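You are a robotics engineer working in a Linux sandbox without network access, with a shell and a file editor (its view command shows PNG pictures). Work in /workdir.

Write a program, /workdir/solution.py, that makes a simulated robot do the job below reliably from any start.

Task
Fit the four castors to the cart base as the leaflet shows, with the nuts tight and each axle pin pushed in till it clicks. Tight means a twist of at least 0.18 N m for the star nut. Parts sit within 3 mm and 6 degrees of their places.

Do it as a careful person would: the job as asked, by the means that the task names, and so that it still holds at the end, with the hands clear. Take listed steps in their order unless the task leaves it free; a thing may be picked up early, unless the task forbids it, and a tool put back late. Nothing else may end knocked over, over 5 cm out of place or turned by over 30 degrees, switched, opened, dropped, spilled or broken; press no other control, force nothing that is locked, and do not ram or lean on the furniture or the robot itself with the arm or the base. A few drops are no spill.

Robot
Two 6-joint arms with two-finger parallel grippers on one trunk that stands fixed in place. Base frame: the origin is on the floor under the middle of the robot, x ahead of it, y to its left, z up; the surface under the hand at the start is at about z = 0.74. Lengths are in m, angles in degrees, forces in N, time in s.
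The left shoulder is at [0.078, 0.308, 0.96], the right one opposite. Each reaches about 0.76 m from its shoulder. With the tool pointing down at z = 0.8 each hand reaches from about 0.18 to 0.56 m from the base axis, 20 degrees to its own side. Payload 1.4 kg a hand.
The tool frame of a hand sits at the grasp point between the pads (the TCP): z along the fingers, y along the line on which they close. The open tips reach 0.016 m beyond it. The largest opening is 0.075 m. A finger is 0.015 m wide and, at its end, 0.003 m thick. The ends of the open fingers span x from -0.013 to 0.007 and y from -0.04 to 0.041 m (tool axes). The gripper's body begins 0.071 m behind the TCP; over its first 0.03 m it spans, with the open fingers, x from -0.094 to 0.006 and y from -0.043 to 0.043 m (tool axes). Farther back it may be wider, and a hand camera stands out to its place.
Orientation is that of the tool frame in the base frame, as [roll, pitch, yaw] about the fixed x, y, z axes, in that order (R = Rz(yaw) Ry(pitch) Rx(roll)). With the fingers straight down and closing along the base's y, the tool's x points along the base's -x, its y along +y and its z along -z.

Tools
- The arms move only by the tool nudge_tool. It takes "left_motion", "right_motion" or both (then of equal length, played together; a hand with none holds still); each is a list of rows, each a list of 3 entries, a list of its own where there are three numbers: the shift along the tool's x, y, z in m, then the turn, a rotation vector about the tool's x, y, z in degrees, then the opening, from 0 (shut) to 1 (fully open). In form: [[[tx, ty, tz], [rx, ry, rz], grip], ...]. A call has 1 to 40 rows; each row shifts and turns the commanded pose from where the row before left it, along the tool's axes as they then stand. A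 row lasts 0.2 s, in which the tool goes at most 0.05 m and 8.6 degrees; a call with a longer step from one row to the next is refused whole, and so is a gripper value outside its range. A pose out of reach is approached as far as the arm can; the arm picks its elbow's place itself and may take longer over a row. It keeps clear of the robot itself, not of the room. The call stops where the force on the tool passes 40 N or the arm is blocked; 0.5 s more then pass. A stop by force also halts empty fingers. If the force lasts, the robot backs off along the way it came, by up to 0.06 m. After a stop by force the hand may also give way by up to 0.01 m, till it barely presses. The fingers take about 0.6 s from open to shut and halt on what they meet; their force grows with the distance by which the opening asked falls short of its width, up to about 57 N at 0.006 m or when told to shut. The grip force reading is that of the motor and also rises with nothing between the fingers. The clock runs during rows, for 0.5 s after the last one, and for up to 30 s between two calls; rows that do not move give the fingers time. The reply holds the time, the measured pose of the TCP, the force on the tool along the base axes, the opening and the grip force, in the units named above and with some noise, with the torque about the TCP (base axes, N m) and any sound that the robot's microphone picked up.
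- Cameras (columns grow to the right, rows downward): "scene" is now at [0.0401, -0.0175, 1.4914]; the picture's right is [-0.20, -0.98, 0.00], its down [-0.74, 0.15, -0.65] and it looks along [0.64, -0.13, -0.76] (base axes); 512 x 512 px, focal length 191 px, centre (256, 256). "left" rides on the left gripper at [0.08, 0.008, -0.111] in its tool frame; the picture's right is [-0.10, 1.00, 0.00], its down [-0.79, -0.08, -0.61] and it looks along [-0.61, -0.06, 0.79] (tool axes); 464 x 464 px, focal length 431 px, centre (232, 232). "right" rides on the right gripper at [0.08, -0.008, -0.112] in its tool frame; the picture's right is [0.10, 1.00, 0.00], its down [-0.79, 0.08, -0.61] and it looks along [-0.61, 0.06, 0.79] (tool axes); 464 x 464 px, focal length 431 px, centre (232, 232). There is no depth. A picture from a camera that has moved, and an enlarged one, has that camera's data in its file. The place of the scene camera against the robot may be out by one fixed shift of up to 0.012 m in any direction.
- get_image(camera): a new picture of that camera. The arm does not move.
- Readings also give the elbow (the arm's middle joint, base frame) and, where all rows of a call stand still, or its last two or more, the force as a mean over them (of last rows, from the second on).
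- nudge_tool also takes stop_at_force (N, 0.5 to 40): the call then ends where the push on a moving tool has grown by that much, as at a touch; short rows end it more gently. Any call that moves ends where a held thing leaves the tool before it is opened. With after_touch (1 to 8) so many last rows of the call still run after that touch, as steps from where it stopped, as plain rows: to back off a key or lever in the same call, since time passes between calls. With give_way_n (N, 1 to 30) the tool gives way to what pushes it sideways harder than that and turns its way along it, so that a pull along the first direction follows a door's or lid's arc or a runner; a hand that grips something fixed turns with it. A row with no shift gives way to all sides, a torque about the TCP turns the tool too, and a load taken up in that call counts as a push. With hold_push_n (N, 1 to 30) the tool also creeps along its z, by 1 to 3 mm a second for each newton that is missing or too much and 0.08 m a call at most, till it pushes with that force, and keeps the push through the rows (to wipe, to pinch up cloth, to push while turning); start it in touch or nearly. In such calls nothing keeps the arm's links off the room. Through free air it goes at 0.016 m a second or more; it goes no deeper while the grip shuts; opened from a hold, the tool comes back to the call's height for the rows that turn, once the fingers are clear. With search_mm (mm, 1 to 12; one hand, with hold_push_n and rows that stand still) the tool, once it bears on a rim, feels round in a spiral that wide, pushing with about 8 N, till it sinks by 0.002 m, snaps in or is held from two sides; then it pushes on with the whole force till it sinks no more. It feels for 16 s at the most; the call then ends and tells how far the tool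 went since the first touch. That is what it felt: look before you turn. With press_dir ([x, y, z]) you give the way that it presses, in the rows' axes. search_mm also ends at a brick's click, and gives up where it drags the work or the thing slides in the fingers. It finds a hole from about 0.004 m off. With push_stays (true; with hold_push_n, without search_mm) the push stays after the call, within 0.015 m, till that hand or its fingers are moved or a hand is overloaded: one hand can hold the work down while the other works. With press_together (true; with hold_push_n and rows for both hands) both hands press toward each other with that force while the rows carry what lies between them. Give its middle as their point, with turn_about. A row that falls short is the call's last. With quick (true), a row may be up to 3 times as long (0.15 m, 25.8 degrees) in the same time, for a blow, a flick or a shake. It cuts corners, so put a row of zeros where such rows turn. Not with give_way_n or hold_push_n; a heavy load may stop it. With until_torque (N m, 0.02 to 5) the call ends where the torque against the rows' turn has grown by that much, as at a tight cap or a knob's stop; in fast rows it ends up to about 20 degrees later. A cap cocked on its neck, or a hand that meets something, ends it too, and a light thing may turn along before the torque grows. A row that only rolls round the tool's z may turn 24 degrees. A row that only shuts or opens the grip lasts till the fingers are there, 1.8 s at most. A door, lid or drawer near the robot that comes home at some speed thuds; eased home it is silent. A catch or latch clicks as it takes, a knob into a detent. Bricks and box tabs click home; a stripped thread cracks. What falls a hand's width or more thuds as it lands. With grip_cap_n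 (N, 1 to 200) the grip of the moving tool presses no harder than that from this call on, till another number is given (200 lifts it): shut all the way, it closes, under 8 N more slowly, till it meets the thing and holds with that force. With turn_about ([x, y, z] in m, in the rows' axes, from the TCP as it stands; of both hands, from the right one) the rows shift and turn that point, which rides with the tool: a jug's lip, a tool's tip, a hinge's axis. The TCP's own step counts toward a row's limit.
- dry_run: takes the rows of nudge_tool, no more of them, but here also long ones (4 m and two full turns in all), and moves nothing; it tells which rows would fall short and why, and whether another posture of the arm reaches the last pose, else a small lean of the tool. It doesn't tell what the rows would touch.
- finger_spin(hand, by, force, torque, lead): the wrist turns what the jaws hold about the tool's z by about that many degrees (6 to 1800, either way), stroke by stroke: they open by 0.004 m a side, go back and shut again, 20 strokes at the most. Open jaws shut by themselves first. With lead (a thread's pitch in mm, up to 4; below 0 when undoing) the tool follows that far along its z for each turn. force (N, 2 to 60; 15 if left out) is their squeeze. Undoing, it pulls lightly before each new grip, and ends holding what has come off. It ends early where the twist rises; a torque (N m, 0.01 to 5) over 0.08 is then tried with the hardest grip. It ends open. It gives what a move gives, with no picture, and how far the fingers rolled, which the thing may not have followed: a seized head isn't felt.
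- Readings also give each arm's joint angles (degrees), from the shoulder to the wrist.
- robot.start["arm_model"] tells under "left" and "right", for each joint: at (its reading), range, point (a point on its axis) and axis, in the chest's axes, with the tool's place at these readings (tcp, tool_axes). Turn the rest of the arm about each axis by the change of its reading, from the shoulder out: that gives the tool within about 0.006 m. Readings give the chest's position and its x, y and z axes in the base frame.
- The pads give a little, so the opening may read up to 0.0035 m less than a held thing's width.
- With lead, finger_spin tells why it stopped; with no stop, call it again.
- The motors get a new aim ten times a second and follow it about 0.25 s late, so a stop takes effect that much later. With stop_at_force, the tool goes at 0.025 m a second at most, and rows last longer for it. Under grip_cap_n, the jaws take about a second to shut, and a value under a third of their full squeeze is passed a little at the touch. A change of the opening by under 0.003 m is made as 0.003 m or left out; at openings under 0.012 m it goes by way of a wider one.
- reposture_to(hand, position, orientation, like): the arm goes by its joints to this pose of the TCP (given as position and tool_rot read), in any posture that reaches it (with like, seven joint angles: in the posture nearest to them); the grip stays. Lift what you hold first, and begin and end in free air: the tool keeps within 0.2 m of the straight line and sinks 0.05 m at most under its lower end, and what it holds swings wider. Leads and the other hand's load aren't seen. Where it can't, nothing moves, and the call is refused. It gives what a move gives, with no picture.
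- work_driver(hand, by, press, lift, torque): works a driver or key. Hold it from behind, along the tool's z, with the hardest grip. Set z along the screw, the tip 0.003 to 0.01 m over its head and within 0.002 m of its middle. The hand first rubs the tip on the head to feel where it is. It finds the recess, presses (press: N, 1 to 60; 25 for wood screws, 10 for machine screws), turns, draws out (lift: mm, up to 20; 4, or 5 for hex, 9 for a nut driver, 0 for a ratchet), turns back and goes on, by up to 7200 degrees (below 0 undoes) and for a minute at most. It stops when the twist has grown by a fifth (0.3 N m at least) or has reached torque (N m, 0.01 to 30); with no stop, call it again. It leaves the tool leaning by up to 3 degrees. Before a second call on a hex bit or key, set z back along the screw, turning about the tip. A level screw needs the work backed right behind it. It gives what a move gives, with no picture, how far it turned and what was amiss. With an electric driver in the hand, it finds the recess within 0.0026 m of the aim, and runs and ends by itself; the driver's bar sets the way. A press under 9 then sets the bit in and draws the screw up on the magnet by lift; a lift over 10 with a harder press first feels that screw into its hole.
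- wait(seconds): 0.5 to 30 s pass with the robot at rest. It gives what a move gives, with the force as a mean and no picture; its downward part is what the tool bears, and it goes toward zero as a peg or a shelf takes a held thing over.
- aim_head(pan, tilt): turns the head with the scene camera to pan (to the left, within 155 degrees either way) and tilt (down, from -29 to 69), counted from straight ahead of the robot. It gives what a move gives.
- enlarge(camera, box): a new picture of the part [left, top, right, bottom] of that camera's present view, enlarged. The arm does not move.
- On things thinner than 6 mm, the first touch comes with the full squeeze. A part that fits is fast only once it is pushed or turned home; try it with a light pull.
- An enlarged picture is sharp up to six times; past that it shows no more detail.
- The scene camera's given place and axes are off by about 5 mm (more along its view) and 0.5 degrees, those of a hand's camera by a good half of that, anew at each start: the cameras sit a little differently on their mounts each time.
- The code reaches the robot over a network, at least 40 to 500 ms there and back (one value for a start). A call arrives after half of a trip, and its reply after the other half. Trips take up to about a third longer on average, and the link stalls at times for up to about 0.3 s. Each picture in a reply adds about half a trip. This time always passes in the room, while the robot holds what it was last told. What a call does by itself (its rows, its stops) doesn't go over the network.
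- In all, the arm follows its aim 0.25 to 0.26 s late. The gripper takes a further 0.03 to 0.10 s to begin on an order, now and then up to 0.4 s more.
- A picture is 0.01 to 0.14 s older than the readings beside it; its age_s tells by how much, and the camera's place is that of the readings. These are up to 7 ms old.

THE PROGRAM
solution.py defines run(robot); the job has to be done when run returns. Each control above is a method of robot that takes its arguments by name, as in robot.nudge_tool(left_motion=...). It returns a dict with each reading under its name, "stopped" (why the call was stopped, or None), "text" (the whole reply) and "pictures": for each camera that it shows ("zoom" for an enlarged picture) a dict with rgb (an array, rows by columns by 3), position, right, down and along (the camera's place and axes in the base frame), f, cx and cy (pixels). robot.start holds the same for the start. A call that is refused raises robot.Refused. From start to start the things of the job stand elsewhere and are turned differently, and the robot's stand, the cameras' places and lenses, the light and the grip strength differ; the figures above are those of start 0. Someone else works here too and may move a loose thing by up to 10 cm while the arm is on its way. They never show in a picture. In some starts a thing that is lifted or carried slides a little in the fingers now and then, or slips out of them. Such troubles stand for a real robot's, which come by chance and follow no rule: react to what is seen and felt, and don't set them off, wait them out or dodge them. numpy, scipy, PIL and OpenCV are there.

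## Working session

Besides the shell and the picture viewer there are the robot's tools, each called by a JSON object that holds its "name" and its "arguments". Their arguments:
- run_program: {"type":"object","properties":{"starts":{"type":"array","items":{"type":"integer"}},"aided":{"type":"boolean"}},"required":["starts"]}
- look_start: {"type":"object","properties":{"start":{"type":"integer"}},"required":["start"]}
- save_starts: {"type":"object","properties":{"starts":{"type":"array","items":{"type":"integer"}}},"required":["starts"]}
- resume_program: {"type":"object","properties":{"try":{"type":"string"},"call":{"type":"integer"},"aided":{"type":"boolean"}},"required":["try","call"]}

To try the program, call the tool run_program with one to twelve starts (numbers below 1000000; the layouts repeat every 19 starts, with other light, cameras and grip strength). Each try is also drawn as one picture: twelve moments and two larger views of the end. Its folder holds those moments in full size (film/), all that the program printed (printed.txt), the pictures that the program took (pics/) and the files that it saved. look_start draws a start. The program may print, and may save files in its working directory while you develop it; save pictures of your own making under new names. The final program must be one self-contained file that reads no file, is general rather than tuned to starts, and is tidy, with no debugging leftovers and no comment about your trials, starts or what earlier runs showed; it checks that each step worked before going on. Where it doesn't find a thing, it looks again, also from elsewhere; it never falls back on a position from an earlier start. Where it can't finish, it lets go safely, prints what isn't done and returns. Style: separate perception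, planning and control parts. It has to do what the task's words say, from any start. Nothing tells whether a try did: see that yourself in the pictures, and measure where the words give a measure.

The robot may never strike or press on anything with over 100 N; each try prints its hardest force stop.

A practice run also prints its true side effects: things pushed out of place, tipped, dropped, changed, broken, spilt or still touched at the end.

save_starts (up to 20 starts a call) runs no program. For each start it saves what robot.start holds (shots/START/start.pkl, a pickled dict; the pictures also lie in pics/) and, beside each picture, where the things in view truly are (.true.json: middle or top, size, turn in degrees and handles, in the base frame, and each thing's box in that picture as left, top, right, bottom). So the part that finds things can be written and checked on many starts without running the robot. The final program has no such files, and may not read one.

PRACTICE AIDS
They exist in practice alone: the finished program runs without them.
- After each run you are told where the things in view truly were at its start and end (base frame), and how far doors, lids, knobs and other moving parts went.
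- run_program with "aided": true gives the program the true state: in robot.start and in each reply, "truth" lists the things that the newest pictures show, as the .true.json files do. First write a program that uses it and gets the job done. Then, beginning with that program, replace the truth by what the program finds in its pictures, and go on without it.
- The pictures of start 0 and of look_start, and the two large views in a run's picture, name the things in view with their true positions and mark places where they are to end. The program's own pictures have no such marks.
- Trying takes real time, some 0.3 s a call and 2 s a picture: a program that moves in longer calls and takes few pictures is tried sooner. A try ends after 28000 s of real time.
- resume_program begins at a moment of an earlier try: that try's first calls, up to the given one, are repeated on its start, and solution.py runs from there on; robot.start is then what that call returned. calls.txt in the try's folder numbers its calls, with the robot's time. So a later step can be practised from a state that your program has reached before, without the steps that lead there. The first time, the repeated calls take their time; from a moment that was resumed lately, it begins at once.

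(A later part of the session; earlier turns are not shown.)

```bash
cd /workdir && cat src/p7_job.py
```

```text
# ---------------------------------------------------------------- control: the job

def feeling(*radii):
    """Sideways offsets with which a part that is held back feels for its place."""
    return [np.zeros(2)] * 3 + [spot[:2] * MM for radius in radii for spot in lathe([(radius, 0)], sides=6)]


FEEDS = dict(   # how far the command may run ahead, how near is in place, and the way to feel round
    pad=(4 * MM, 1.5 * MM, feeling(1.5)), fork=(4 * MM, 1.5 * MM, feeling(1.5)), nut=(4 * MM, 2 * MM, feeling(.8, 1.5)),
    wheel=(4 * MM, 1.5 * MM, feeling(1.5)), pin=(12 * MM, 3 * MM, feeling(1.5)))
THREAD_PITCH = 1 * MM
PIN_HOME_GAP = (PIN_HEAD + CHEEK + CATCH) * MM


class Job:
    def __init__(self, robot):
        self.world = World(robot, {hand: Chain(robot.start, hand) for hand in HANDS})
        self.planner = Planner(self.world)
        self.arms = {hand: Arm(robot, hand, self.world.tools[hand]) for hand in HANDS}
        self.chosen = None

    # -- getting about

    def look(self, arm, sought=None):
        return self.world.look(arm.hand, arm.gap, sought)

    def travel(self, arm, goal, gap=None):
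        """Takes the tool to a pose over everything in the way, with the other arm drawn back."""
        for other in self.arms.values():
            if other is not arm:
                self.park(other)
        self.carry(arm, goal, gap)

    def carry(self, arm, goal, gap=None):
        start = arm.tool.T
        way = self.planner.way(arm.hand, goal, max(arm.gap, gap or 0))
        if way[0, 2, 3] > start[2, 3] + 5 * MM and not arm.follow(line(start, way[0])):
            raise Trouble("the hand was stopped as it rose")
        arm.opening = arm.opening if gap is None else gap
        if not arm.follow(way, line(way[-1], goal), stride=.025 if self.world.held(arm.hand) else arm.STRIDE):
            raise Trouble("the hand was stopped on its way")

    def park(self, arm):
        if arm.parked:
            return
        azimuth = (40 if arm.hand == "left" else -35) * DEG
        goal = pose(hanging(azimuth), np.r_[arm.chain.root[:2] + .14 * np.array([np.cos(azimuth), np.sin(azimuth)]), .94])
        if self.world.board.lost:
            arm.follow(arm.chain.between(arm.tool.T, goal, np.linspace(0, 1, 21)))
        else:
            self.carry(arm, goal)
        arm.parked = True

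    def survey(self):
        for arm in self.arms.values():
            self.park(arm)
        scores = self.world.survey()
        DEBUG("survey", " ".join("%s:%.2f" % (t.kind, s) for t, s in scores.items()), "lost", [p.kind for p in self.world.parts if p.lost])
        return scores

    def hunt(self, part):
        """Looks for a lost part with the hand cameras, beginning where it was last."""
        last = part.middle
        places = sorted(self.world.grid((-.12, .1), np.arange(-.5, .51, .2)), key=lambda p: np.linalg.norm(p - last))
        for point in [last] + places:
            hand, goal = self.planner.lookout(point)
            self.travel(self.arms[hand], goal, .07)
            if self.look(self.arms[hand], part)[part]:
                return
        raise Trouble("a %s is nowhere to be seen" % part.kind)

    def close_in(self, arm, goal, direction, end=0., sought=None):
        """Runs up along a line to a distance from a goal, which is measured anew on the way."""
        if not arm.slide(backed(goal(), end + RUN_UP, direction), .015):
            raise Trouble("the hand was stopped as it came near")
        arm.glide(goal(), direction, end + RUN_UP, end + RUN_UP / 2)
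        self.look(arm, sought)
        if sought and sought.lost:
            raise Trouble("a %s is no longer in sight" % sought.kind)
        return arm.glide(goal(), direction, end + RUN_UP / 2, end)

    def hover(self, arm, part, local, gap, height):
        """Brings open fingers over a place on a loose part; tells whether the part is still where it was."""
        before = part.T
        self.travel(arm, backed(before @ local, height), gap)
        self.look(arm, part)
        if part.lost:
            self.world.lose(self.world.lay(part, before))
            self.world.mirages.append((part.kind, part.middle))
            raise Trouble("a %s is no longer where it was" % part.kind)
        change = difference(nearest_like(part.kind, part.T, before), before)
        DEBUG("hover change", change / spread(1, 1))
        return np.linalg.norm(change[:3]) < .01 and np.linalg.norm(change[3:]) < 8 * DEG

    def check_base(self, arm):
        self.look(arm, self.world.base)
        if self.world.base.lost:
            raise Trouble("the base has moved")

    def withdraw(self, arm, gap):
        arm.set_gap(gap)
        arm.slide(backed(arm.tool.T, .045))

    # -- bringing things within reach

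    def rake(self, part, gap, hand, behind, way):
        """Draws a part nearer over the board with the tips of the open fingers."""
        arm, local, planned = self.arms[hand], inv(part.T) @ behind, part.T
        if not self.hover(arm, part, local, gap, .05):
            return

        def goal():
            return shift(*part.T[:3, 3] - planned[:3, 3]) @ behind

        self.close_in(arm, goal, UP, sought=part)
        length, outward = min(np.linalg.norm(way), .11), -way / np.linalg.norm(way)
        short = arm.glide(backed(goal(), -length, outward), outward, length, 0, .01, .015)
        self.world.lay(part, backed(part.T, min(0, short + 6 * MM - length), outward), 8, 10)
        clear = backed(arm.tool.T, 6 * MM, outward)
        arm.follow(line(arm.tool.T, clear), line(clear, backed(clear, .06, UP)))
        self.look(arm, part)

    def pull_base(self, goal):
        """Takes the base by its two near pegs and slides it to a pose."""
        base, grips = self.world.base, self.planner.base_handles()
        arms = {self.arms[hand]: grip for hand, grip in grips.items()}
        for arm, grip in arms.items():
            self.carry(arm, backed(base.T @ grip.T, .07), .035)
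            self.check_base(arm)
        for arm, grip in arms.items():
            self.close_in(arm, lambda: base.T @ grip.T, UP, sought=base)
        drive({arm: arm.rows([arm.aim] * 5, [0] * 5) for arm in arms})
        DEBUG("base gaps", [arm.gap / MM for arm in arms])
        if all(arm.gap > 2 * MM for arm in arms):
            held = {arm: inv(base.T) @ arm.tool.T for arm in arms}
            for T in list(line(base.T, goal)) + [goal] * 2:
                aims = {arm: arm.chain.inverse(arm.aim) + .7 * (arm.joints(T @ held[arm]) - arm.tool.q) for arm in arms}
                if not drive({arm: arm.rows(line(arm.aim, arm.chain.forward(aims[arm]))[1::2]) for arm in arms}):
                    break
            drive({arm: arm.rows(line(arm.aim, arm.read)[1::2]) for arm in arms})
            seen = [arm.tool.T @ inv(held[arm]) @ grip.T for arm, grip in arms.items()]
            was = [base.T @ grip.T for grip in arms.values()]
            R = turn("z", heading(seen[0][:3, 3] - seen[1][:3, 3]) - heading(was[0][:3, 3] - was[1][:3, 3]))
            move = (np.mean(seen, 0)[:3, 3] - R @ np.mean(was, 0)[:3, 3]) * (1, 1, 0)
            self.world.lay(base, pose(R, move) @ base.T, 4, 2)
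        drive({arm: arm.rows([arm.aim] * 3, [.035] * 3) for arm in arms})
        for arm in arms:
            arm.slide(backed(arm.tool.T, .06, UP))
        for arm in arms:
            self.check_base(arm)
        DEBUG("dragged", difference(base.T, goal) / spread(1, 1))

    def bring_base(self):
        """Pulls the base to where the hands reach all of its corners; tells whether it is there already."""
        base, planner = self.world.base, self.planner
        if base.lost:
            self.survey()
        goal = planner.base_goal()
        DEBUG("base", base.T[:2, 3], planner.base_cost(base.T), "goal", goal[:2, 3], planner.base_cost(goal))
        if planner.base_cost(base.T) < planner.base_cost(goal) + 1.5:
            return True
        self.pull_base(goal)

    # -- taking and leaving parts

    def fetch(self, site):
        """Takes up a part for a site, or does something that brings one within reach."""
        world, planner = self.world, self.planner
        lost = [p for p in world.parts if p.kind == site.kind and p.lost]
        if lost:
            self.survey()
        parts = sorted((p for p in world.loose() if p.kind == site.kind), key=lambda p: (p is not self.chosen, p.T[0, 3]))
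        if self.chosen in lost and self.chosen.lost or not parts:
            self.chosen, part = None, self.chosen if self.chosen in lost else lost[0]
            return self.hunt(part)
        for part in parts:
            leg = planner.route(part, site)
            if leg:
                self.chosen = part
                return self.take(part, leg)
        for part in parts:
            gap = dict(pad=40, nut=12).get(part.kind, 20) * MM
            blocker = planner.blocker(part, site)
            leg, sweep = blocker and planner.route(blocker, None), planner.sweep(part, gap)
            if sweep:
                self.chosen = part
                return self.rake(part, gap, *sweep)
            if leg:
                return self.take(blocker, leg)
        self.survey()
        raise Trouble("no %s can be got at" % site.kind)

    def take(self, part, leg):
        arm, grip, planned = self.arms[leg.hand], leg.grip, part.T
        if not self.hover(arm, part, leg.take, grip.opening, .06):
            return

        def goal():
            return nearest_like(part.kind, part.T, planned) @ leg.take

        self.close_in(arm, goal, way_out(goal()), sought=part)
        arm.set_gap(0, 5)
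        DEBUG("gripped", part.kind, "gap %.1f" % (arm.gap / MM))
        if not grip.holds(arm.gap):
            self.withdraw(arm, grip.opening)
            part.loosen(spread((4, 4, 0), (0, 0, 8)))
            raise Trouble("the fingers did not close on the %s" % part.kind)
        found = nearest_like(part.kind, part.T, planned)
        like = min(likenesses(part.kind, 72), key=lambda L: np.abs(L @ grip.T - leg.take)[:3, :3].sum())
        slack = (inv(arm.tool.T) @ found @ leg.take)[:3, 3] * (1, 0, 1)
        part.put(arm.tool.T @ shift(*slack) @ inv(like @ grip.T) @ inv(found) @ part.T, arm.tool, spread((1.5, .4, 1.5), (2, 4, 2)))
        part.score, arm.grip = SURE, grip
        if not arm.slide(backed(arm.tool.T, .03), .012):
            raise Trouble("the %s did not come up" % part.kind)

    def check_hold(self, arm, part):
        if not arm.grip.holds(arm.gap):
            self.world.lose(part)
            arm.set_gap(arm.grip.opening)
            raise Trouble("the %s slipped out" % part.kind)

    def deliver(self, arm, part, site):
        """Takes a held part to the site, or to a place on its way there or out of the way."""
        self.check_hold(arm, part)
        seen = self.look(arm)[part] > CLEAR[part.kind]
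        DEBUG("held", part.kind, "%.2f" % part.score, "gap %.1f" % (arm.gap / MM), "vs grip", difference(nearest_like(part.kind, part.local, inv(arm.grip.T)), inv(arm.grip.T)) / spread(1, 1))
        leg = seen and part.kind == site.kind and self.planner.route(part, site, (arm.hand, arm.grip.as_held(part)))
        if leg and leg.final and self.enter(arm, part, site, leg):
            return self.release(arm, part, site)
        if not leg or leg.final:
            leg = self.planner.route(part, None, (arm.hand, arm.grip.as_held(part)))
        if not leg:
            raise Trouble("there is no place to put the %s down" % part.kind)
        self.put_down(arm, part, leg)

    def put_down(self, arm, part, leg):
        world = self.world
        place = inv(world.board.T) @ leg.goal

        def goal():
            return leg.tool_pose(part, world.board.T @ place)

        self.travel(arm, backed(goal(), RUN_UP + 5 * MM, UP))
        self.check_hold(arm, part)
        self.look(arm)
        arm.glide(goal(), UP, RUN_UP, 2 * MM)
        arm.feed(goal(), UP, 3 * MM, .03, [])
        self.check_hold(arm, part)
        T = part.T
        arm.set_gap(arm.grip.opening)
        world.lay(part, world.lying(part.kind, nearest_like(part.kind, leg.goal, T)[:3, :3], apply(T, part.shape.centre)))
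        arm.slide(backed(arm.tool.T, .045))
        self.look(arm, part)

    # -- fitting parts

    def enter(self, arm, part, site, leg):
        """Brings a held part to its site and into it; tells whether it went in."""
        gate, direction, (lag, enough, feel) = GATES[part.kind] + 2 * MM, way_in(site), FEEDS[part.kind]

        def goal():
            return leg.tool_pose(part, release_pose(site))

        self.travel(arm, backed(backed(goal(), gate + RUN_UP, direction), 15 * MM, UP))
        self.check_hold(arm, part)
        self.check_base(arm)
        for _ in range(3):
            self.close_in(arm, goal, direction, gate)
            self.check_hold(arm, part)
            self.look(arm)
            DEBUG("gate", part.kind, site.misfit(part.T)[0] / MM, "%.1f" % (site.misfit(part.T)[1] / DEG))
            for _ in range(2):
                arm.feed(goal(), direction, lag, enough, feel)
                self.check_hold(arm, part)
                self.look(arm)
                left = (part.T[:3, 3] - release_pose(site)[:3, 3]) @ direction
                DEBUG("entered", part.kind, "left %.1f" % (left / MM), site.misfit(part.T)[0] / MM, "%.1f" % (site.misfit(part.T)[1] / DEG))
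                if left < enough:
                    return True
            arm.slide(backed(goal(), gate + RUN_UP + 8 * MM, direction), .012)
            self.check_hold(arm, part)
            self.check_base(arm)
        return False

    def release(self, arm, part, site):
        """Lets go of a part that has gone in, and sees that it stays there."""
        T = part.T
        arm.set_gap(arm.grip.opening)
        site.part = part.put(T if part.kind == "pin" else nearest_like(part.kind, release_pose(site), T), site.parent, spread(1.2, 2))
        arm.slide(backed(arm.tool.T, .045))
        score, (offset, angle) = self.look(arm).get(part), site.misfit(part.T)
        DEBUG("placed", part.kind, score, offset / MM, "%.1f" % (angle / DEG))
        if part.kind in ("pad", "fork") and score is not None:
            if score < CLEAR[part.kind] or np.linalg.norm(offset) > 2.5 * MM or angle > 4 * DEG:
                self.undo(site, score > CLEAR[part.kind])
        site.done = part.kind in ("pad", "fork", "wheel")

    def undo(self, site, seen):
        """Takes note that a part is not in its place after all."""
        self.chosen, site.part, site.done = site.part, None, False
        self.world.lay(self.chosen, self.chosen.T).loosen(spread(1, 2))
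        self.chosen.lost = not seen
        raise Trouble("the %s does not sit in its place" % site.kind)

    def tighten(self, site):
        """Runs a nut down its stud, stroke by stroke, and tightens it."""
        nut, (hand, grip, first, last) = site.part, self.planner.arc(site)
        arm, height = self.arms[hand], site.misfit(nut.T)[0][2]

        def at(angle, drop=0.):
            return backed(site.T @ pose(turn("z", angle)) @ grip.T, height - np.asarray(drop)[..., None], UP)

        def turned():
            return np.pi / 2 - wrap(heading((grip.T @ inv(at(first)) @ arm.tool.T @ inv(grip.T))[:3, 0]) + np.pi / 2)

        def measure():
            nut.put(backed(nearest_like("nut", site.T, nut.T), height, UP), self.world.base, 0)
            if self.look(arm, nut)[nut] < CLEAR["nut"]:
                self.withdraw(arm, grip.opening)
                if self.look(arm, nut)[nut] < CLEAR["nut"]:
                    self.undo(site, False)
                raise Trouble("the nut was not in sight")
            DEBUG("nut height %.1f seen" % (height / MM), site.misfit(nut.T)[0] / MM)
            return np.clip(site.misfit(nut.T)[0][2], 0, NUT_PROUD)

        self.travel(arm, backed(at(first), .045), grip.opening)
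        self.check_base(arm)
        height = measure()
        self.close_in(arm, lambda: at(first), way_out(at(first)))
        angles, lead = np.linspace(first, last, 13), (first - last) / (2 * np.pi) * THREAD_PITCH
        for stroke in range(int(2 * NUT_PROUD / lead)):
            if stroke % 3 == 2:
                height = (height + measure()) / 2
            arm.home_in(at(first))
            arm.set_gap(0, 3)
            press = 4 * MM * (height > NUT_PROUD - MM)
            DEBUG("stroke", stroke, "gap %.1f" % (arm.gap / MM), difference(arm.tool.T, at(first)) / spread(1, 1))
            drops = np.minimum(np.linspace(0, 4, 13), 1) * press + np.linspace(0, lead, 13)
            free = arm.swing(at(angles, drops), until_torque=.3)
            DEBUG("  end", free, "turned %.0f" % (turned() / DEG), "twist", arm.twist, "u6 %.2f" % ((arm.chain.inverse(arm.aim) - arm.tool.q)[5] / DEG), difference(arm.tool.T, at(first - turned(), lead)) / spread(1, 1))
            height = max(0, height - turned() / (2 * np.pi) * THREAD_PITCH)
            if not free and self.wrench(arm, at, first - turned()):
                self.withdraw(arm, grip.opening)
                site.done = measure() < 1.5 * MM
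                return
            arm.set_gap(grip.opening, 3)
            arm.swing(at(np.linspace(last if free else first - turned(), first, 13), np.linspace(press * free, 0, 13)))
        self.withdraw(arm, grip.opening)
        raise Trouble("the nut does not get tight")

    @staticmethod
    def wrench(arm, at, angle):
        """Turns a nut that has come to its seat a little further; tells whether it then takes enough twist."""
        twists, step = [], 3 * DEG
        for k in range(7):
            arm.swing(at(angle - step * np.array([k, k + 1])), pause=2)
            twists.append(arm.twist)
            DEBUG("  wrench", arm.twist, "u", (arm.chain.inverse(arm.aim) - arm.tool.q) / DEG)
            if k > 2 and np.mean(twists[-2:]) > .42:
                break
        arm.play([arm.read] * 2)
        return np.mean(twists[-2:]) > .3

    def squeeze(self, site):
        """Presses a pin home between the fingers, against the catch on the far cheek."""
        fork, pin = site.parent, site.part
        hand, grip = self.planner.choose(fork, SQUEEZES)
        arm = self.arms[hand]

        def goal():
            return fork.T @ grip.T

        self.travel(arm, backed(goal(), .045), grip.opening)
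        self.check_base(arm)
        self.close_in(arm, goal, way_out(goal()))
        home = arm.chain.forward(arm.chain.inverse(arm.aim) + arm.joints(fork.T @ shift(y=-PIN_PROUD / 2) @ grip.T) - arm.tool.q)
        arm.play([arm.aim] * 3 + list(line(arm.aim, home)[1::2]) + [home] * 4, np.array([64, 58, 55, 52, 49, 46, 43, 30, 0, 0, 0]) * MM)
        gap, clicked = arm.gap, "snap" in arm.text
        DEBUG("squeezed gap %.1f" % (gap / MM), clicked)
        self.withdraw(arm, 66 * MM)
        if gap < PIN_HOME_GAP - 6 * MM and not clicked:
            if self.look(arm).get(pin, 0) < CLEAR["pin"]:
                self.undo(site, False)
            raise Trouble("the fingers missed the pin")
        pin.put(backed(nearest_like("pin", site.T, pin.T), max(0, gap - PIN_HOME_GAP), way_in(site)), fork, spread(.5, 1))
        site.done = clicked or gap < PIN_HOME_GAP + .5 * MM

    # -- the whole

    def advance(self, site):
        """Does the next thing that a site needs; tells whether it is done."""
        world = self.world
        holding = [(arm, world.held(hand)) for hand, arm in self.arms.items() if world.held(hand)]
        if world.base.lost:
            self.survey()
        elif holding:
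            self.deliver(*holding[0], site)
        elif site.part is None:
            self.fetch(site)
        else:
            (self.tighten if site.kind == "nut" else self.squeeze)(site)
        return site.done

    @staticmethod
    def persist(step, *args, tries=24, troubles=7):
        """Repeats a step until it tells that it is done."""
        reason = "it took too many goes"
        for _ in range(tries):
            try:
                if step(*args):
                    return
            except Trouble as trouble:
                DEBUG("TROUBLE", trouble)
                reason, troubles = trouble, troubles - 1
                if not troubles:
                    break
        raise Trouble(reason)

    def order(self, kind):
        """The sites of one step, the far ones first."""
        middle = self.world.base.T[0, 3]
        return sorted((s for s in self.world.sites if s.kind == kind), key=lambda s: (s.T[0, 3] < middle, s.T[1, 3]))

    def assemble(self):
        self.persist(self.bring_base, tries=6)
        for kind in STEPS:
            for site in self.order(kind):
                self.persist(self.advance, site)
            self.survey()
```

```bash
cd /workdir && cat build.sh dev/rec.py dev/dbg.py dev/main.py dev/expb.sh dev/expc.py dev/lg.sh dev/fv.sh dev/off.py; ls runs | tail -30; df -h /workdir | tail -1
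```

```text
#!/bin/bash
# build.sh KINDS SITES STATE
cd /workdir; cat src/p*.py dev/rec.py dev/dbg.py > solution.py
echo "KINDS=${1:-STEPS}; SITES=${2:-None}; STATE=${3:-None}" >> solution.py; cat dev/main.py >> solution.py; python3 -m py_compile solution.py


# ---- development only
import pickle, time, sys
np.set_printoptions(precision=2, suppress=True, linewidth=200)
class Rec:
    def __init__(s, robot):
        s._r = robot; s.start = robot.start; s.Refused = robot.Refused
        s.f = open('calls.pkl', 'wb'); s.n = 0; s.t0 = time.time()
        s._put('start', {}, robot.start)
    def _put(s, name, kw, r):
        r = dict(r)
        if r.get('pictures'):
            r['pictures'] = {k: dict(v, rgb=cv2.imencode('.png', np.ascontiguousarray(v['rgb']))[1].tobytes()) for k, v in r['pictures'].items()}
        pickle.dump((name, kw, r, time.time() - s.t0), s.f); s.f.flush()
    def __getattr__(s, name):
        fn = getattr(s._r, name)
        def call(**kw):
            r = fn(**kw); s.n += 1; s._put(name, kw, r); return r
        return call


# ---- development only
import os
LOG=[None]
def DEBUG(*a):
    if LOG[0] is None: print(*a)
    else: print('[%d]'%LOG[1].n,*a,file=LOG[0],flush=True)
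def SHOW(W,view,scores,blockers,focus):
    DEBUG('look',' '.join('%s%s:%.2f'%(t.kind,'*'*(t is focus),s) for t,s in scores.items()))
    if LOG[0] is None: return
    found=Fit(view,[b for b in blockers if b.kind not in('cradle','rest') and not b.lost],blockers).edges()
    im=cv2.resize(np.clip(view.rgb*1.4,0,255).astype(np.uint8),None,fx=1.5,fy=1.5,interpolation=cv2.INTER_CUBIC)[:560]
    for t,e in found.items():
        for u,v in (e[:,3:5]*1.5).astype(int): im[max(0,v-1):v+1,max(0,u-1):u+1]=(255,0,255) if t is focus or t.parent in W.tools.values() else (0,255,255)
    os.makedirs('fits',exist_ok=True);cv2.imwrite('fits/%04d.jpg'%LOG[1].n,im[...,::-1],[1,88])

def HEARD(r):
    t=[l for l in r['text'].split('\n') if not l.startswith(('time:','left_','right_','chest','head pan','left joints','right joints','stops so far'))]
    if t or r['stopped']: DEBUG('HEARD',r['stopped'],t)
import traceback
def WANTED(job,site):
    ok=site.kind in KINDS and (SITES is None or (int(site.T[0,3]>job.world.base.T[0,3]),int(site.T[1,3]>job.world.base.T[1,3])) in SITES)
    if ok: DEBUG('=====',site.kind,site.corner,site.T[:2,3]);CHECKPOINT(job)
    return ok
def CHECKPOINT(job):
    r=job.world.robot;job.world.robot=None
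    for a in job.arms.values(): a.robot=None
    try: open('state_%04d.pkl'%r.n,'wb').write(dumps(job))
    except Exception as e: DEBUG('nocheck',e)
    job.world.robot=r
    for a in job.arms.values(): a.robot=r
import io,types
class PK(pickle.Pickler):
    def persistent_id(s,o):
        if isinstance(o,type) and globals().get(o.__name__) is o and o.__module__==Job.__module__: return ('c',o.__name__)
        if isinstance(o,Shape):
            for k,v in SHAPES.items():
                if v is o: return ('s',k)
            return ('f',int(np.sign(o.centre[1])))
class UP_(pickle.Unpickler):
    def persistent_load(s,p): return globals()[p[1]] if p[0]=='c' else SHAPES[p[1]] if p[0]=='s' else finger_shape(p[1])
def dumps(o):
    if o.world.wide is not None: o.world.wide.maps={};o.world.wide.rgb=None;o.world.wide.slopes=None
    f=io.BytesIO();PK(f).dump(o);return f.getvalue()
def restore(path,robot):
    job=UP_(open(path,'rb')).load();job.world.robot=robot
    for a in job.arms.values(): a.robot=robot
    return job
def SUMMARY(job):
    return ' '.join(k+':'+''.join('+' if s.done else '-' for s in job.order(k)) for k in STEPS)
def run(robot):
    robot=Rec(robot);LOG[:]=[open('log.txt','w'),robot];fails=[]
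    try:
        if STATE:
            robot.n=int(STATE[-8:-4]);job=restore(STATE,robot)
        else:
            job=Job(robot);job.persist(job.bring_base,tries=6)
        dead=set()
        for kind in STEPS:
            todo=[s for s in job.order(kind) if not s.done and s.corner not in dead]
            for site in todo:
                if not WANTED(job,site): continue
                try: job.persist(job.advance,site)
                except Trouble as t:
                    DEBUG('FAILED',t);fails.append('%s@%d %s'%(kind,robot.n,t))
                    if kind in('pad','fork','wheel'): dead.add(site.corner)
                    if any(job.world.held(h) for h in HANDS) or len(fails)>3: raise
            if todo and kind in KINDS: job.survey()
        CHECKPOINT(job)
        for a in job.arms.values(): job.park(a)
    except Exception:
        DEBUG(traceback.format_exc());print(traceback.format_exc()[-200:])
    print(SUMMARY(job),fails,robot.n,'calls %.0f s'%(time.time()-robot.t0))
#!/bin/bash
# expb.sh FILE STATE
cd /workdir; cat src/p*.py dev/rec.py dev/dbg.py > solution.py; echo "KINDS=STEPS;SITES=None;STATE='/workdir/runs/$2.pkl'" >> solution.py; sed '/^def run/,$d' dev/main.py >> solution.py; cat dev/expc.py $1 >> solution.py; python3 -m py_compile solution.py
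def truthof(robot,arm,name,near):
    r=robot.get_image(camera=arm.hand)
    c=[t for t in r.get('truth',[]) if t['name']==name]
    if not c: return None
    t=min(c,key=lambda t:np.linalg.norm(np.array(t['centre'])-near));return np.array(t['centre'])*1e3,t.get('yaw'),t.get('tilt')
def begin(robot):
    robot=Rec(robot);LOG[:]=[open('log.txt','w'),robot]
    robot.n=int(STATE[-8:-4]);job=restore(STATE,robot);return robot,job,job.world
#!/bin/bash
# lg.sh RUN FROM TO [all] : log lines, without glide/feed unless all
awk -v a=$2 -v b=$3 '{n=substr($1,2)+0} n>=a && n<=b' /workdir/runs/$1/log.txt | if [ -z "$4" ]; then grep -vE "glide|feed|stops so far"; else grep -v "stops so far"; fi | python3 -c "
import sys,re
for l in sys.stdin:
    l=l.rstrip()
    if ' look ' in l or ' survey ' in l:
        w=l.split();k=[x for x in w[2:] if '*' in x or x.startswith('base') or not ':' in x];o=[float(x.split(':')[1]) for x in w[2:] if ':' in x and x not in k]
        l=' '.join(w[:2]+k)+(' (%d others %.2f..%.2f)'%(len(o),min(o),max(o)) if o else '')
    l=re.sub(r' +',' ',l).replace('[ ','[').replace(' ]',']');l=re.sub(r'(\.\d\d)\d+',r'\1',l)
    print(l[:${W:-150}])
"
#!/bin/bash
# fv.sh COLS SIZE RUN:N ... : montage of fit pictures
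cd /workdir; python3 - "$@" <<'P'
import sys,cv2,numpy as np
c,s=int(sys.argv[1]),int(sys.argv[2]);ims=[];run=None
for a in sys.argv[3:]:
    if ':' in a: run,a=a.split(':')
    im=cv2.imread('runs/%s/fits/%04d.jpg'%(run,int(a)));im=cv2.resize(im,(s,s*560//696),interpolation=cv2.INTER_AREA);cv2.putText(im,run[4:]+' '+a,(3,14),0,.45,(0,255,255));ims.append(im)
while len(ims)%c: ims.append(0*ims[0])
cv2.imwrite('pics/m.png',np.vstack([np.hstack(ims[i:i+c]) for i in range(0,len(ims),c)]))
P
"""offline helpers: import * after building the source parts"""
import sys,pickle,json,glob,time
from PIL import Image
import os
for f in sorted(glob.glob('/workdir/src/p*.py')): exec(compile(open(f).read(),f,'exec'))
np.set_printoptions(precision=2,suppress=True,linewidth=200)
def calls(d,pics=True):
    out=[];f=open((d if d.startswith('/') else '/workdir/runs/'+d)+'/calls.pkl','rb')
    while True:
        try: c=pickle.load(f)
        except Exception: return out
        if pics: dec(c)
        out.append(c)
def dec(c):
    for v in (c[2].get('pictures') or {}).values():
        if isinstance(v['rgb'],bytes): v['rgb']=cv2.imdecode(np.frombuffer(v['rgb'],np.uint8),1)
    return c
def pic(c): return list(dec(c)[2]['pictures'].values())[0]
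def readT(r,h): return pose(Rotation.from_euler('xyz',r[h+'_tool_rot'],degrees=True).as_matrix(),r[h+'_position'])
def tile(ims,cols,out='/workdir/pics/m.png',size=None):
    if size: ims=[cv2.resize(i,(size,int(size*i.shape[0]/i.shape[1])),interpolation=cv2.INTER_AREA) for i in ims]
    h=max(i.shape[0] for i in ims);w=max(i.shape[1] for i in ims)
    W=np.zeros((h*((len(ims)+cols-1)//cols),w*min(cols,len(ims)),3),np.uint8)
    for k,i in enumerate(ims):
        if i.ndim==2: i=np.dstack([i]*3)
        W[k//cols*h:k//cols*h+i.shape[0],k%cols*w:k%cols*w+i.shape[1]]=i
    Image.fromarray(W).save(out)
def crop(im,box,sc,gain=1,grid=10):
    l,t,r,b=box
    im=cv2.resize(im[t:b,l:r],None,fx=sc,fy=sc,interpolation=cv2.INTER_CUBIC)
    im=np.clip(im*float(gain),0,255).astype(np.uint8)
    for x in range((l//grid+1)*grid,r,grid):
        cv2.line(im,(int((x-l)*sc),0),(int((x-l)*sc),6),(255,255,0),1)
        if x%(2*grid)==0: cv2.putText(im,str(x),(int((x-l)*sc)-10,18),0,.35,(255,255,0))
    for y in range((t//grid+1)*grid,b,grid):
        cv2.line(im,(0,int((y-t)*sc)),(6,int((y-t)*sc)),(255,255,0),1)
        if y%(2*grid)==0: cv2.putText(im,str(y),(8,int((y-t)*sc)+4),0,.35,(255,255,0))
    return im
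def draw(view,found,sc=1,gain=1.):
    im=cv2.resize(np.clip(view.rgb*gain,0,255).astype(np.uint8),None,fx=sc,fy=sc,interpolation=cv2.INTER_CUBIC)
    for e in (found.values() if isinstance(found,dict) else found):
        for u,v,w in np.c_[e[:,3:5]*sc,e[:,8]]:
            if 0<=u<im.shape[1] and 0<=v<im.shape[0]: im[max(0,int(v)-1):int(v)+1,int(u)]=(255,0,255) if w==1 else (0,255,255)
    return im
exec(open("/workdir/dev/dbg.py").read())
NAMES={'cart base':'base','bumper pad':'pad','castor fork':'fork','castor wheel':'wheel','axle pin':'pin','star nut':'nut'}
def versus(W,truth,kinds=None):
    out=[]
    for t in truth:
        k=NAMES.get(t['name'])
        c=[p for p in W.known() if p.kind==k]
        if not c or kinds and k not in kinds: continue
        p=min(c,key=lambda p:np.linalg.norm(p.middle-t['centre']));out.append((k,(p.middle-t['centre'])*1e3,np.arccos(np.clip(p.T[2,2],-1,1))/DEG,t['tilt']))
    return out
class Fake:
    def __init__(s,C): s.C=C;s.start=dec(C[0])[2];s.queue=[]
    def get_image(s,camera): return dec(s.queue.pop(0))[2]
    def enlarge(s,camera,box):
        if box[2]-box[0]>150:
            p=dict(pic(s.C[4]));l,t,r,b=box;k=512/(r-l)
            p.update(rgb=cv2.resize(p['rgb'][t:b,l:r],(512,512),interpolation=cv2.INTER_CUBIC),f=p['f']*k,cx=(p['cx']-l)*k,cy=(p['cy']-t)*k)
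            return {'pictures':{'zoom':p}}
        s.n=getattr(s,'n',-1)+1;return dec(s.C[5+s.n%4])[2]
007_start15
008_start0
008_start1
008_start12
008_start13
008_start14
008_start16
008_start18
008_start2
008_start29
008_start42
008_start7
008_start9
009_start0
010_start0
011_start14
011_start7
012_start14
012_start7
013_start14
014_start14
015_start14
016_start14
017_start14
018_start0
018_start1
018_start14
018_start16
018_start2
018_start7
/dev/vda        252G  3.4G   78G   5% /
```

```bash
cd /workdir && for r in 0 1 2 7 14 16; do echo "== $r"; ls runs/018_start$r/state* | wc -l; grep -E "=====|FAILED" runs/018_start$r/log.txt | awk '{printf "%s%s%s%s ", $1,$3,$4,$5} END{print ""}' | cut -c1-700; done; head -3 runs/018_start0/calls.txt; tail -1 runs/018_start0/calls.txt
```

```text
== 0
0

== 1
17
[48]pad(1,-1) [90]pad(1,1) [136]pad(-1,-1) [190]pad(-1,1) [300]fork(1,-1) [353]fork(1,1) [392]fork(-1,-1) [506]fork(-1,1) [558]nut(1,-1) [710]nut(1,1) [759]anutis [759]nut(-1,-1) [810]anutis [810]nut(-1,1) [861]anutis [866]wheel(1,-1) [909]wheel(1,1) [955]wheel(-1,-1) [1000]wheel(-1,1) [1052]pin(1,-1) [1071]thereisno 
== 2
17
[47]pad(1,-1) [98]pad(1,1) [285]pad(-1,-1) [324]pad(-1,1) [368]fork(1,-1) [429]fork(1,1) [467]fork(-1,-1) [506]fork(-1,1) [620]nut(1,-1) [760]nut(1,1) [877]nut(-1,-1) [986]nut(-1,1) [1015]nonutcan [1019]wheel(1,-1) [1064]wheel(1,1) [1116]wheel(-1,-1) [1163]wheel(-1,1) [1221]pin(1,-1) [1496]thereisno 
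== 7
15
[47]pad(1,-1) [89]pad(1,1) [130]pad(-1,-1) [179]pad(-1,1) [262]fork(1,-1) [334]fork(1,1) [1567]theforkslipped [1567]fork(-1,-1) [1632]fork(-1,1) [1677]nut(1,-1) [1811]nut(-1,-1) [1925]nut(-1,1) [2111]wheel(1,-1) [2155]wheel(-1,-1) [2200]wheel(-1,1) [2258]pin(1,-1) [3071]thebasehas 
== 14
17
[82]pad(1,-1) [146]pad(1,1) [185]pad(-1,-1) [231]pad(-1,1) [288]fork(1,-1) [393]fork(1,1) [433]fork(-1,-1) [490]fork(-1,1) [537]nut(1,-1) [709]nut(1,1) [832]nut(-1,-1) [951]nut(-1,1) [980]nonutcan [984]wheel(1,-1) [1039]wheel(1,1) [1096]wheel(-1,-1) [1141]wheel(-1,1) [1180]nowheelcan [1184]pin(1,-1) [1278]thereisno 
== 16
10
[47]pad(1,-1) [190]pad(1,1) [229]pad(-1,-1) [313]pad(-1,1) [476]fork(1,-1) [547]fork(1,1) [588]fork(-1,-1) [658]fork(-1,1) [703]nut(1,-1) [839]nut(1,1) [909]thebasehas 
1 1.9 s nudge_tool
2 4.0 s nudge_tool
3 5.3 s aim_head
52 112.2 s get_imagels: cannot access 'runs/018_start0/state*': No such file or directory
```

```bash
cd /workdir && W=170 dev/lg.sh 018_start2 1221 1400 a | grep -v glide | head -120
```

```text
[1221] survey base:0.80 lost [] (21 others 0.50..0.88)
[1221] ===== pin (1, -1) [0.52 -0.02]
[1221] route pin (1, -1) start 0.1 total 7.4 right grip 3 10 154 [0.43 -0.]
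[1223] look pin*:0.71 (4 others 0.64..0.73)
[1223] hover change [-0.17 0.03 -0.03 0. -0.03 -0.14]
[1228] look pin*:0.70 (3 others 0.56..0.73)
[1232] gripped pin gap 12.6
[1234] look pin*:0.56 (3 others 0.57..0.78)
[1234] held pin 0.56 gap 12.6 vs grip [-2.71 0.13 1.82 0.1 -3.21 0.57]
[1234] route pin (1, -1) start 0.0 total 6.8 right grip 0 10 154 [0.43 -0.]
[1236] look pin*:0.70 base:0.74 (7 others 0.35..0.82)
[1243] feed -0.3 left -1.1 [0. 0.] [-0.68 -0.62 0. -0.11 0.2 0.06]
[1244] feed -3.3 left -1.1 [0. 0.] [-0.67 -0.72 0. -0.12 0.19 0.06]
[1248] look base:0.69 pin*:0.68 (8 others 0.34..0.82)
[1248] route pin (1, -1) start 0.1 total 7.2 right grip 4 20 100 [0.42 0.05]
[1250] look pin*:0.72 (4 others 0.62..0.73)
[1250] hover change [-0.6 -0.19 -0.03 0. 0.01 -0.42]
[1255] look pin*:0.63 (4 others 0.63..0.69)
[1259] gripped pin gap 15.7
[1261] look pin*:0.67 (4 others 0.61..0.76)
[1261] held pin 0.67 gap 12.5 vs grip [-0.73 0.1 -0.34 -0.04 -2.73 -0.12]
[1261] route pin (1, -1) start 0.0 total 7.0 right grip 0 20 284 [0.47 -0.26]
[1263] look pin*:0.76 (1 others 0.76..0.76)
[1270] feed -0.1 left -0.4 [0. 0.] [0.51 -0.79 0. -0.15 -0.26 -0.27]
[1271] feed -3.1 left -1.8 [0. 0.] [0.71 -0.78 0. -0.18 -0.16 -0.3]
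[1272] feed -4.8 left -1.6 [0. 0.] [0.7 -0.27 0. -0.12 -0.15 0.11]
[1276] look pin*:0.70 (1 others 0.76..0.76)
[1276] route pin (1, -1) start 0.1 total 0.8 right grip 12 20 0 [0.53 -0.02]
[1278] look base:0.79 pin*:0.61 (4 others 0.40..0.87)
[1278] hover change [-1.32 1.05 0.85 0.36 0.07 -1.29]
[1283] look base:0.78 pin*:0.60 (1 others 0.55..0.55)
[1287] gripped pin gap 12.5
[1289] look pin*:0.54 (1 others 0.46..0.46)
[1289] held pin 0.54 gap 12.4 vs grip [-2.59 -0.23 1.62 -0.53 -1.86 -1.45]
[1289] route pin (1, -1) start 0.0 total 0.9 right grip 0 20 0 [0.53 -0.02]
[1291] look (3 others 0.59..0.86)
[1296] look pin*:0.66 (4 others 0.35..0.85)
[1300] look pin*:0.66 (4 others 0.46..0.79)
[1300] gate pin [-32.31 -1.48 0.56] 0.4
[1301] feed 19.3 left 19.8 [0. 0.] [-0.03 0.79 1.03 -0.32 -0.42 0.17]
[1302] feed 16.3 left 19.6 [0. 0.] [-0.04 0.86 1.65 -0.02 -0.53 -0.15]
[1303] feed 13.3 left 19.1 [0. 0.] [-0.03 0.75 1.75 0.14 -1.04 -0.21]
[1304] feed 10.3 left 19.1 [0. 0.] [-0.03 0.65 2.18 0.13 -1.14 -0.21]
[1305] feed 7.3 left 18.7 [0. 0.] [-0.02 0.45 2.42 0.22 -1.25 -0.19]
[1306] feed 6.7 left 19.0 [0. 0.] [-0.02 0.35 1.97 0.13 -1.14 -0.21]
[1307] feed 6.6 left 19.5 [0. 0.] [-0.01 -0.18 7.41 0.07 -0.64 -0.32]
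[1308] feed 6.6 left 19.4 [0. 0.] [-0.04 0.62 6.33 0.18 -0.17 0.13]
[1309] feed 6.2 left 19.3 [1.5 0.] [-0.04 0.96 1.53 -0.07 0.36 0.16]
[1310] feed 5.7 left 16.1 [0.75 1.3] [0. 0.13 -3.25 -0.23 0.87 0.23]
[1311] feed 2.7 left 13.9 [0.53 0.91] [-0.01 0.35 -3.71 0.09 0.76 -0.09]
[1312] feed -0.1 left 12.2 [0.37 0.64] [0.01 -0.03 -3.56 0.25 0.35 -0.05]
[1313] feed -1.8 left 10.8 [0.26 0.45] [0.01 -0.1 -3.75 0.25 0.35 -0.05]
[1314] feed -3.2 left 10.7 [0.18 0.31] [0.01 -0.1 -3.57 0.33 0.14 -0.03]
[1315] feed -3.3 left 10.6 [-0.75 1.3] [0.01 -0.1 -3.37 -0.26 -0.1 -0.11]
[1316] feed -3.8 left 10.6 [-1.5 0.] [0.01 -0.19 -3.49 -0.35 -0.09 -0.14]
[1317] feed -4.2 left 10.6 [-0.75 -1.3] [0.04 -0.82 -2.54 -0.29 -0.31 0.08]
[1318] feed -4.6 left 10.6 [0.75 -1.3] [0.03 -0.62 -1.99 -0.2 -0.41 0.]
[1320] look pin*:0.42 (4 others 0.36..0.74)
[1320] entered pin left 12.1 [-22.11 2.35 4.24] 34.6
[1321] feed 13.0 left 24.0 [0. 0.] [-0.25 7.32 -9. -2.81 20.38 10.1]
[1322] feed 12.0 left 29.8 [0. 0.] [-0.21 6.29 -9.52 -2.21 11.86 6.19]
[1323] feed 12.0 left 30.8 [0. 0.] [-0.06 1.79 -2.62 -0.63 1.31 0.48]
[1324] feed 12.0 left 29.9 [0. 0.] [-0.02 0.68 -0.02 -0.05 0.47 0.21]
[1325] feed 12.0 left 29.7 [0. 0.] [0.03 -0.66 -0.32 -0.03 0.06 -0.08]
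[1326] feed 12.0 left 29.5 [1.5 0.] [0.01 -0.15 -0.42 -0.03 0.06 -0.08]
[1327] feed 12.0 left 29.4 [0.75 1.3] [-0.03 0.68 0.29 -0.05 -0.03 -0.08]
[1328] feed 12.0 left 29.6 [-0.75 1.3] [-0.06 1.62 2.51 0.2 -0.36 0.16]
[1329] feed 12.0 left 29.3 [-1.5 0.] [0.05 -1.43 0.9 0.23 -0.27 -0.04]
[1330] feed 12.0 left 28.4 [-0.75 -1.3] [0.04 -0.97 0.24 0.07 -0.09 -0.04]
[1331] feed 12.0 left 28.0 [0.75 -1.3] [0. -0.14 0.54 0.07 -0.09 0.06]
[1333] look pin*:0.22 (2 others 0.38..0.53)
[1333] entered pin left 44.1 [-54.12 2.42 23.88] 51.6
[1335] look (2 others 0.00..0.15)
[1335] TROUBLE the base has moved
[1342] adopt base 1 0 [0.77 0.37 0.26 0.19]
[1342] adopt pin 1 0 [0.78 0.74 0.69 0.48 0.45 0.43 0.4]
[1342] survey base:0.81 lost [] (20 others 0.50..0.88)
[1343] look pin*:0.28 (1 others 0.56..0.56)
[1343] held pin 0.28 gap 12.4 vs grip [2.78 0.27 -8.28 -0.47 56.02 -1.29]
[1343] TROUBLE there is no place to put the pin down
[1344] look pin*:0.66 (1 others 0.57..0.57)
[1344] held pin 0.66 gap 12.4 vs grip [-1.57 0.01 -0.93 -0.1 6.42 -0.27]
[1344] route pin (1, -1) start 0.0 total 1.8 right grip 0 20 0 [0.53 -0.02]
[1346] look (3 others 0.50..0.85)
[1351] look pin*:0.42 (3 others 0.37..0.64)
[1355] look pin*:0.00 (4 others 0.37..0.64)
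[1355] gate pin [-29.17 -1.22 -0.53] 2.4
[1356] feed 16.4 left 17.0 [0. 0.] [0. -0.18 1.1 0.03 0.94 0.92]
[1357] feed 13.4 left 15.4 [0. 0.] [0.03 -0.86 1.51 0.03 0.16 0.34]
[1358] feed 10.4 left 14.6 [0. 0.] [0.05 -1.46 2.59 0.15 -0.46 -0.41]
[1359] feed 7.4 left 13.1 [0. 0.] [0.07 -1.96 4.18 0.19 -0.84 -0.56]
[1360] feed 4.4 left 12.4 [0. 0.] [0.08 -2.34 4.42 0.22 -0.96 -0.81]
[1361] feed 1.4 left 11.9 [0. 0.] [0.08 -2.36 4.65 0.34 -1.07 -0.7]
[1362] feed -0.1 left 11.7 [0. 0.] [0.08 -2.34 4.14 0.28 -1.01 -0.76]
[1363] feed -0.3 left 11.9 [0. 0.] [0.05 -1.52 4.28 0.19 -0.84 -0.46]
[1364] feed -0.5 left 12.5 [0. 0.] [-0.03 0.41 4.74 0.12 -0.34 0.04]
[1365] feed -0.5 left 12.4 [0. 0.] [-0.03 0.51 4.73 0.18 -0.26 0.05]
[1366] feed -0.8 left 14.0 [1.5 0.] [-0.06 1.27 3.86 0.19 -0.39 0.1]
[1367] feed -0.8 left 14.2 [0.75 1.3] [-0.07 1.57 3.19 0.26 -0.44 0.05]
[1368] feed -0.8 left 14.3 [-0.75 1.3] [-0.06 1.27 2.26 0.24 -0.31 0.1]
[1369] feed -0.8 left 14.9 [-1.5 0.] [0.01 -0.32 0.51 0.11 -0.07 -0.16]
[1370] feed -0.8 left 15.4 [-0.75 -1.3] [0.02 -0.57 -0.29 0.21 -0.05 0.01]
[1371] feed -0.8 left 15.3 [0.75 -1.3] [0.02 -0.47 -0.27 0.29 -0.1 -0.04]
[1373] look pin*:0.00 (4 others 0.44..0.78)
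[1373] entered pin left 25.3 [-35.32 -5.21 -6.66] 1.3
[1374] feed 22.5 left 25.1 [0. 0.] [-0.16 4.34 -6.25 0.12 1.02 0.72]
[1375] feed 19.5 left 23.2 [0. 0.] [-0.05 1.62 -4.9 0.08 0.34 0.29]
[1376] feed 16.5 left 21.2 [0. 0.] [0. 0.15 -3.28 0.04 0.27 0.08]
[1377] feed 13.5 left 19.1 [0. 0.] [0.04 -0.89 -2.28 -0.07 0.25 -0.08]
[1378] feed 10.5 left 17.1 [0. 0.] [0.09 -2.2 -0.64 0.07 -0.31 -0.43]
[1379] feed 7.5 left 15.4 [0. 0.] [0.11 -2.73 0.09 -0.08 -0.4 -0.7]
[1380] feed 4.5 left 14.2 [0. 0.] [0.11 -2.81 1.51 -0.01 -0.45 -0.74]
[1381] feed 2.2 left 13.3 [0. 0.] [0.1 -2.61 1.75 0.06 -0.63 -0.64]
[1382] feed 1.3 left 13.1 [0. 0.] [0.09 -2.31 1.74 0.06 -0.64 -0.54]
[1383] feed 0.7 left 13.0 [0. 0.] [0.08 -2.19 1.28 0.03 -0.38 -0.44]
[1384] feed 0.2 left 13.2 [0. 0.] [0.04 -1.17 1.45 -0.05 -0.34 -0.19]
[1385] feed 0.0 left 14.0 [1.5 0.] [0.03 -0.79 0.76 -0.37 0.38 -0.11]
[1386] feed 0.0 left 14.0 [0.75 1.3] [0.02 -0.48 0.88 -0.43 0.3 -0.12]
[1387] feed -0.0 left 13.9 [-0.75 1.3] [-0.01 0.09 1.41 -0.3 0.2 -0.01]
[1388] feed -0.5 left 13.6 [-1.5 0.] [-0.03 0.53 2.19 -0.09 -0.22 0.26]
```

```bash
cd /workdir && dev/fv.sh 2 560 018_start2:1289 1296 1300 1320
```

```text
(no output)
```

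View /workdir/pics/m.png

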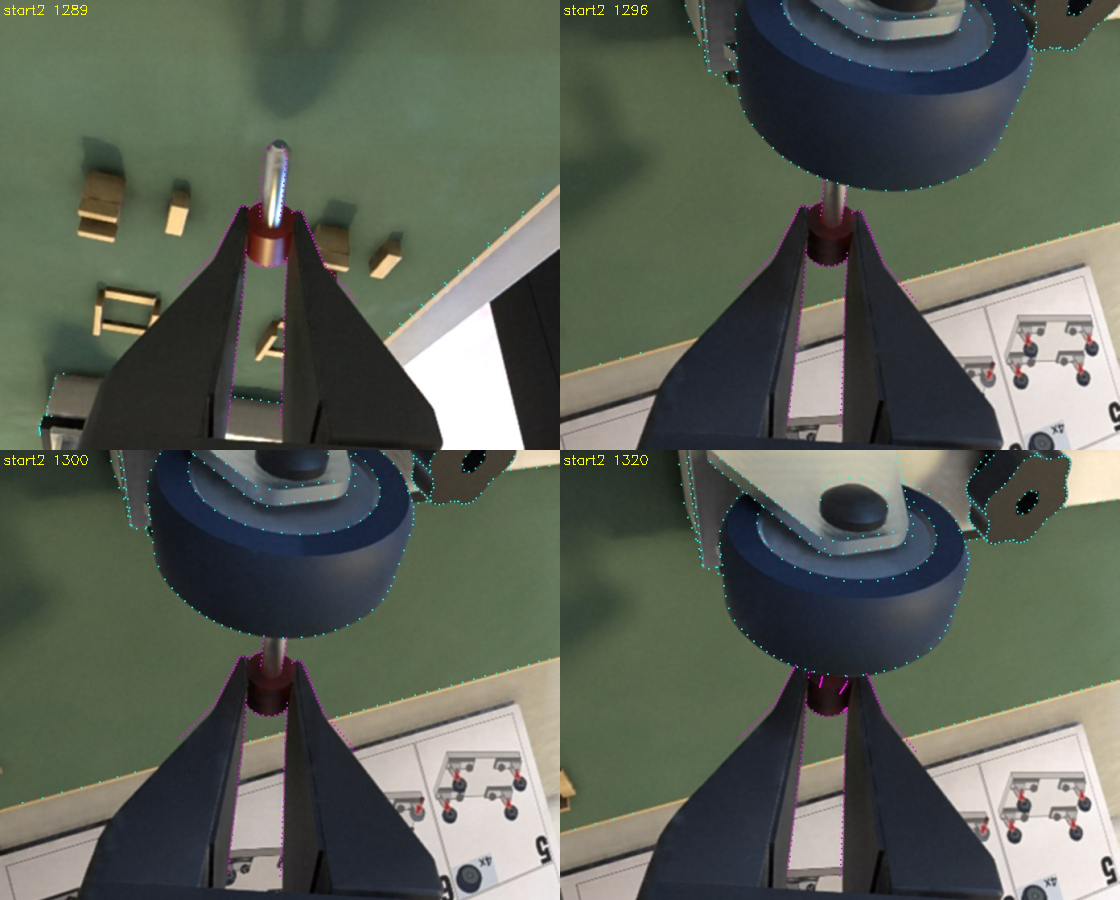

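```bash
cd /workdir && W=130 dev/lg.sh 018_start2 986 1019 | head -30; W=130 dev/lg.sh 018_start14 951 984 | head -14; cat dev/plantest.py
```

```text
[986] look base:0.81 nut*:0.62 (8 others 0.49..0.87)
[986] nut height 0.5 seen [-0.3 -0.07 0.88]
[986] ===== nut (-1, 1) [0.34 0.17]
[991] survey base:0.83 lost [] (21 others 0.37..0.89)
[991] TROUBLE no nut can be got at
[995] survey base:0.83 lost [] (21 others 0.37..0.89)
[995] TROUBLE no nut can be got at
[999] survey base:0.84 lost [] (21 others 0.38..0.89)
[999] TROUBLE no nut can be got at
[1003] survey base:0.84 lost [] (21 others 0.39..0.89)
[1003] TROUBLE no nut can be got at
[1007] survey base:0.84 lost [] (21 others 0.39..0.89)
[1007] TROUBLE no nut can be got at
[1011] survey base:0.84 lost [] (21 others 0.40..0.89)
[1011] TROUBLE no nut can be got at
[1015] survey base:0.84 lost [] (21 others 0.40..0.89)
[1015] TROUBLE no nut can be got at
[1015] FAILED no nut can be got at
[1019] survey base:0.84 lost [] (21 others 0.41..0.89)
[1019] ===== wheel (1, -1) [0.5 -0.02]
[1019] route wheel (1, -1) start 0.0 total 0.1 right grip 3 15 0 [0.5 -0.02]
[951] look base:0.74 nut*:0.51 (4 others 0.53..0.77)
[951] nut height 0.2 seen [0.05 -0.07 0.5]
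[951] ===== nut (-1, 1) [0.34 0.05]
[956] survey base:0.82 lost [] (21 others 0.39..0.86)
[956] TROUBLE no nut can be got at
[960] survey base:0.82 lost [] (21 others 0.40..0.86)
[960] TROUBLE no nut can be got at
[964] survey base:0.82 lost [] (21 others 0.43..0.86)
[964] TROUBLE no nut can be got at
[968] survey base:0.83 lost [] (21 others 0.45..0.86)
[968] TROUBLE no nut can be got at
[972] survey base:0.83 lost [] (21 others 0.48..0.86)
[972] TROUBLE no nut can be got at
[976] survey base:0.82 lost [] (21 others 0.49..0.86)
exec(open('/workdir/dev/off.py').read())
class L:
    s=''
    def write(l,t): l.s+=t
    def flush(l): pass
LOG[:]=[L(),type('N',(),dict(n=0))]
for d in sys.argv[1:]:
    C=calls('008_start'+d,False);F=Fake(C);F.queue=[C[4]];F.aim_head=lambda **k:0
    J=Job(F);W=J.world;P=J.planner;t=time.time();W.survey()
    out=['%s: %.0fs lost %d'%(d,time.time()-t,sum(p.lost for p in W.parts))]
    W.lay(W.base,P.base_goal())
    for k in STEPS:
        parts=sorted([p for p in W.parts if p.kind==k and not p.lost],key=lambda p:p.T[0,3]);out.append('|'+k)
        for site,p in zip(sorted([s for s in W.sites if s.kind==k],key=lambda s:(-round(s.T[0,3],1),s.T[1,3])),parts):
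            t=time.time();leg=P.route(p,site)
            if leg: out.append('%s%d%s%s'%(leg.hand[0],leg.grip.tilt,'' if leg.final else '+',':'+LOG[0].s.split('total')[-1].split()[0]))
            else:
                sw=P.sweep(p,.04 if k=='pad' else .012);b=P.blocker(p,site)
                out.append('[%.2f %.2f sweep %s blocker %s]'%(*p.T[:2,3],sw and '%.0f'%(np.arccos(-sw[1][2,2])/DEG),b and b.kind))
            if time.time()-t>5: out.append('(%.0fs)'%(time.time()-t))
            p.put(site.T,site.parent,0);site.part=p
            if k=='nut': h,g,a,b=P.arc(site);out[-1]+='/%s%d,%d'%(h[0],g.tilt,(a-b)/DEG+.5)
    print(' '.join(out),flush=True)
```

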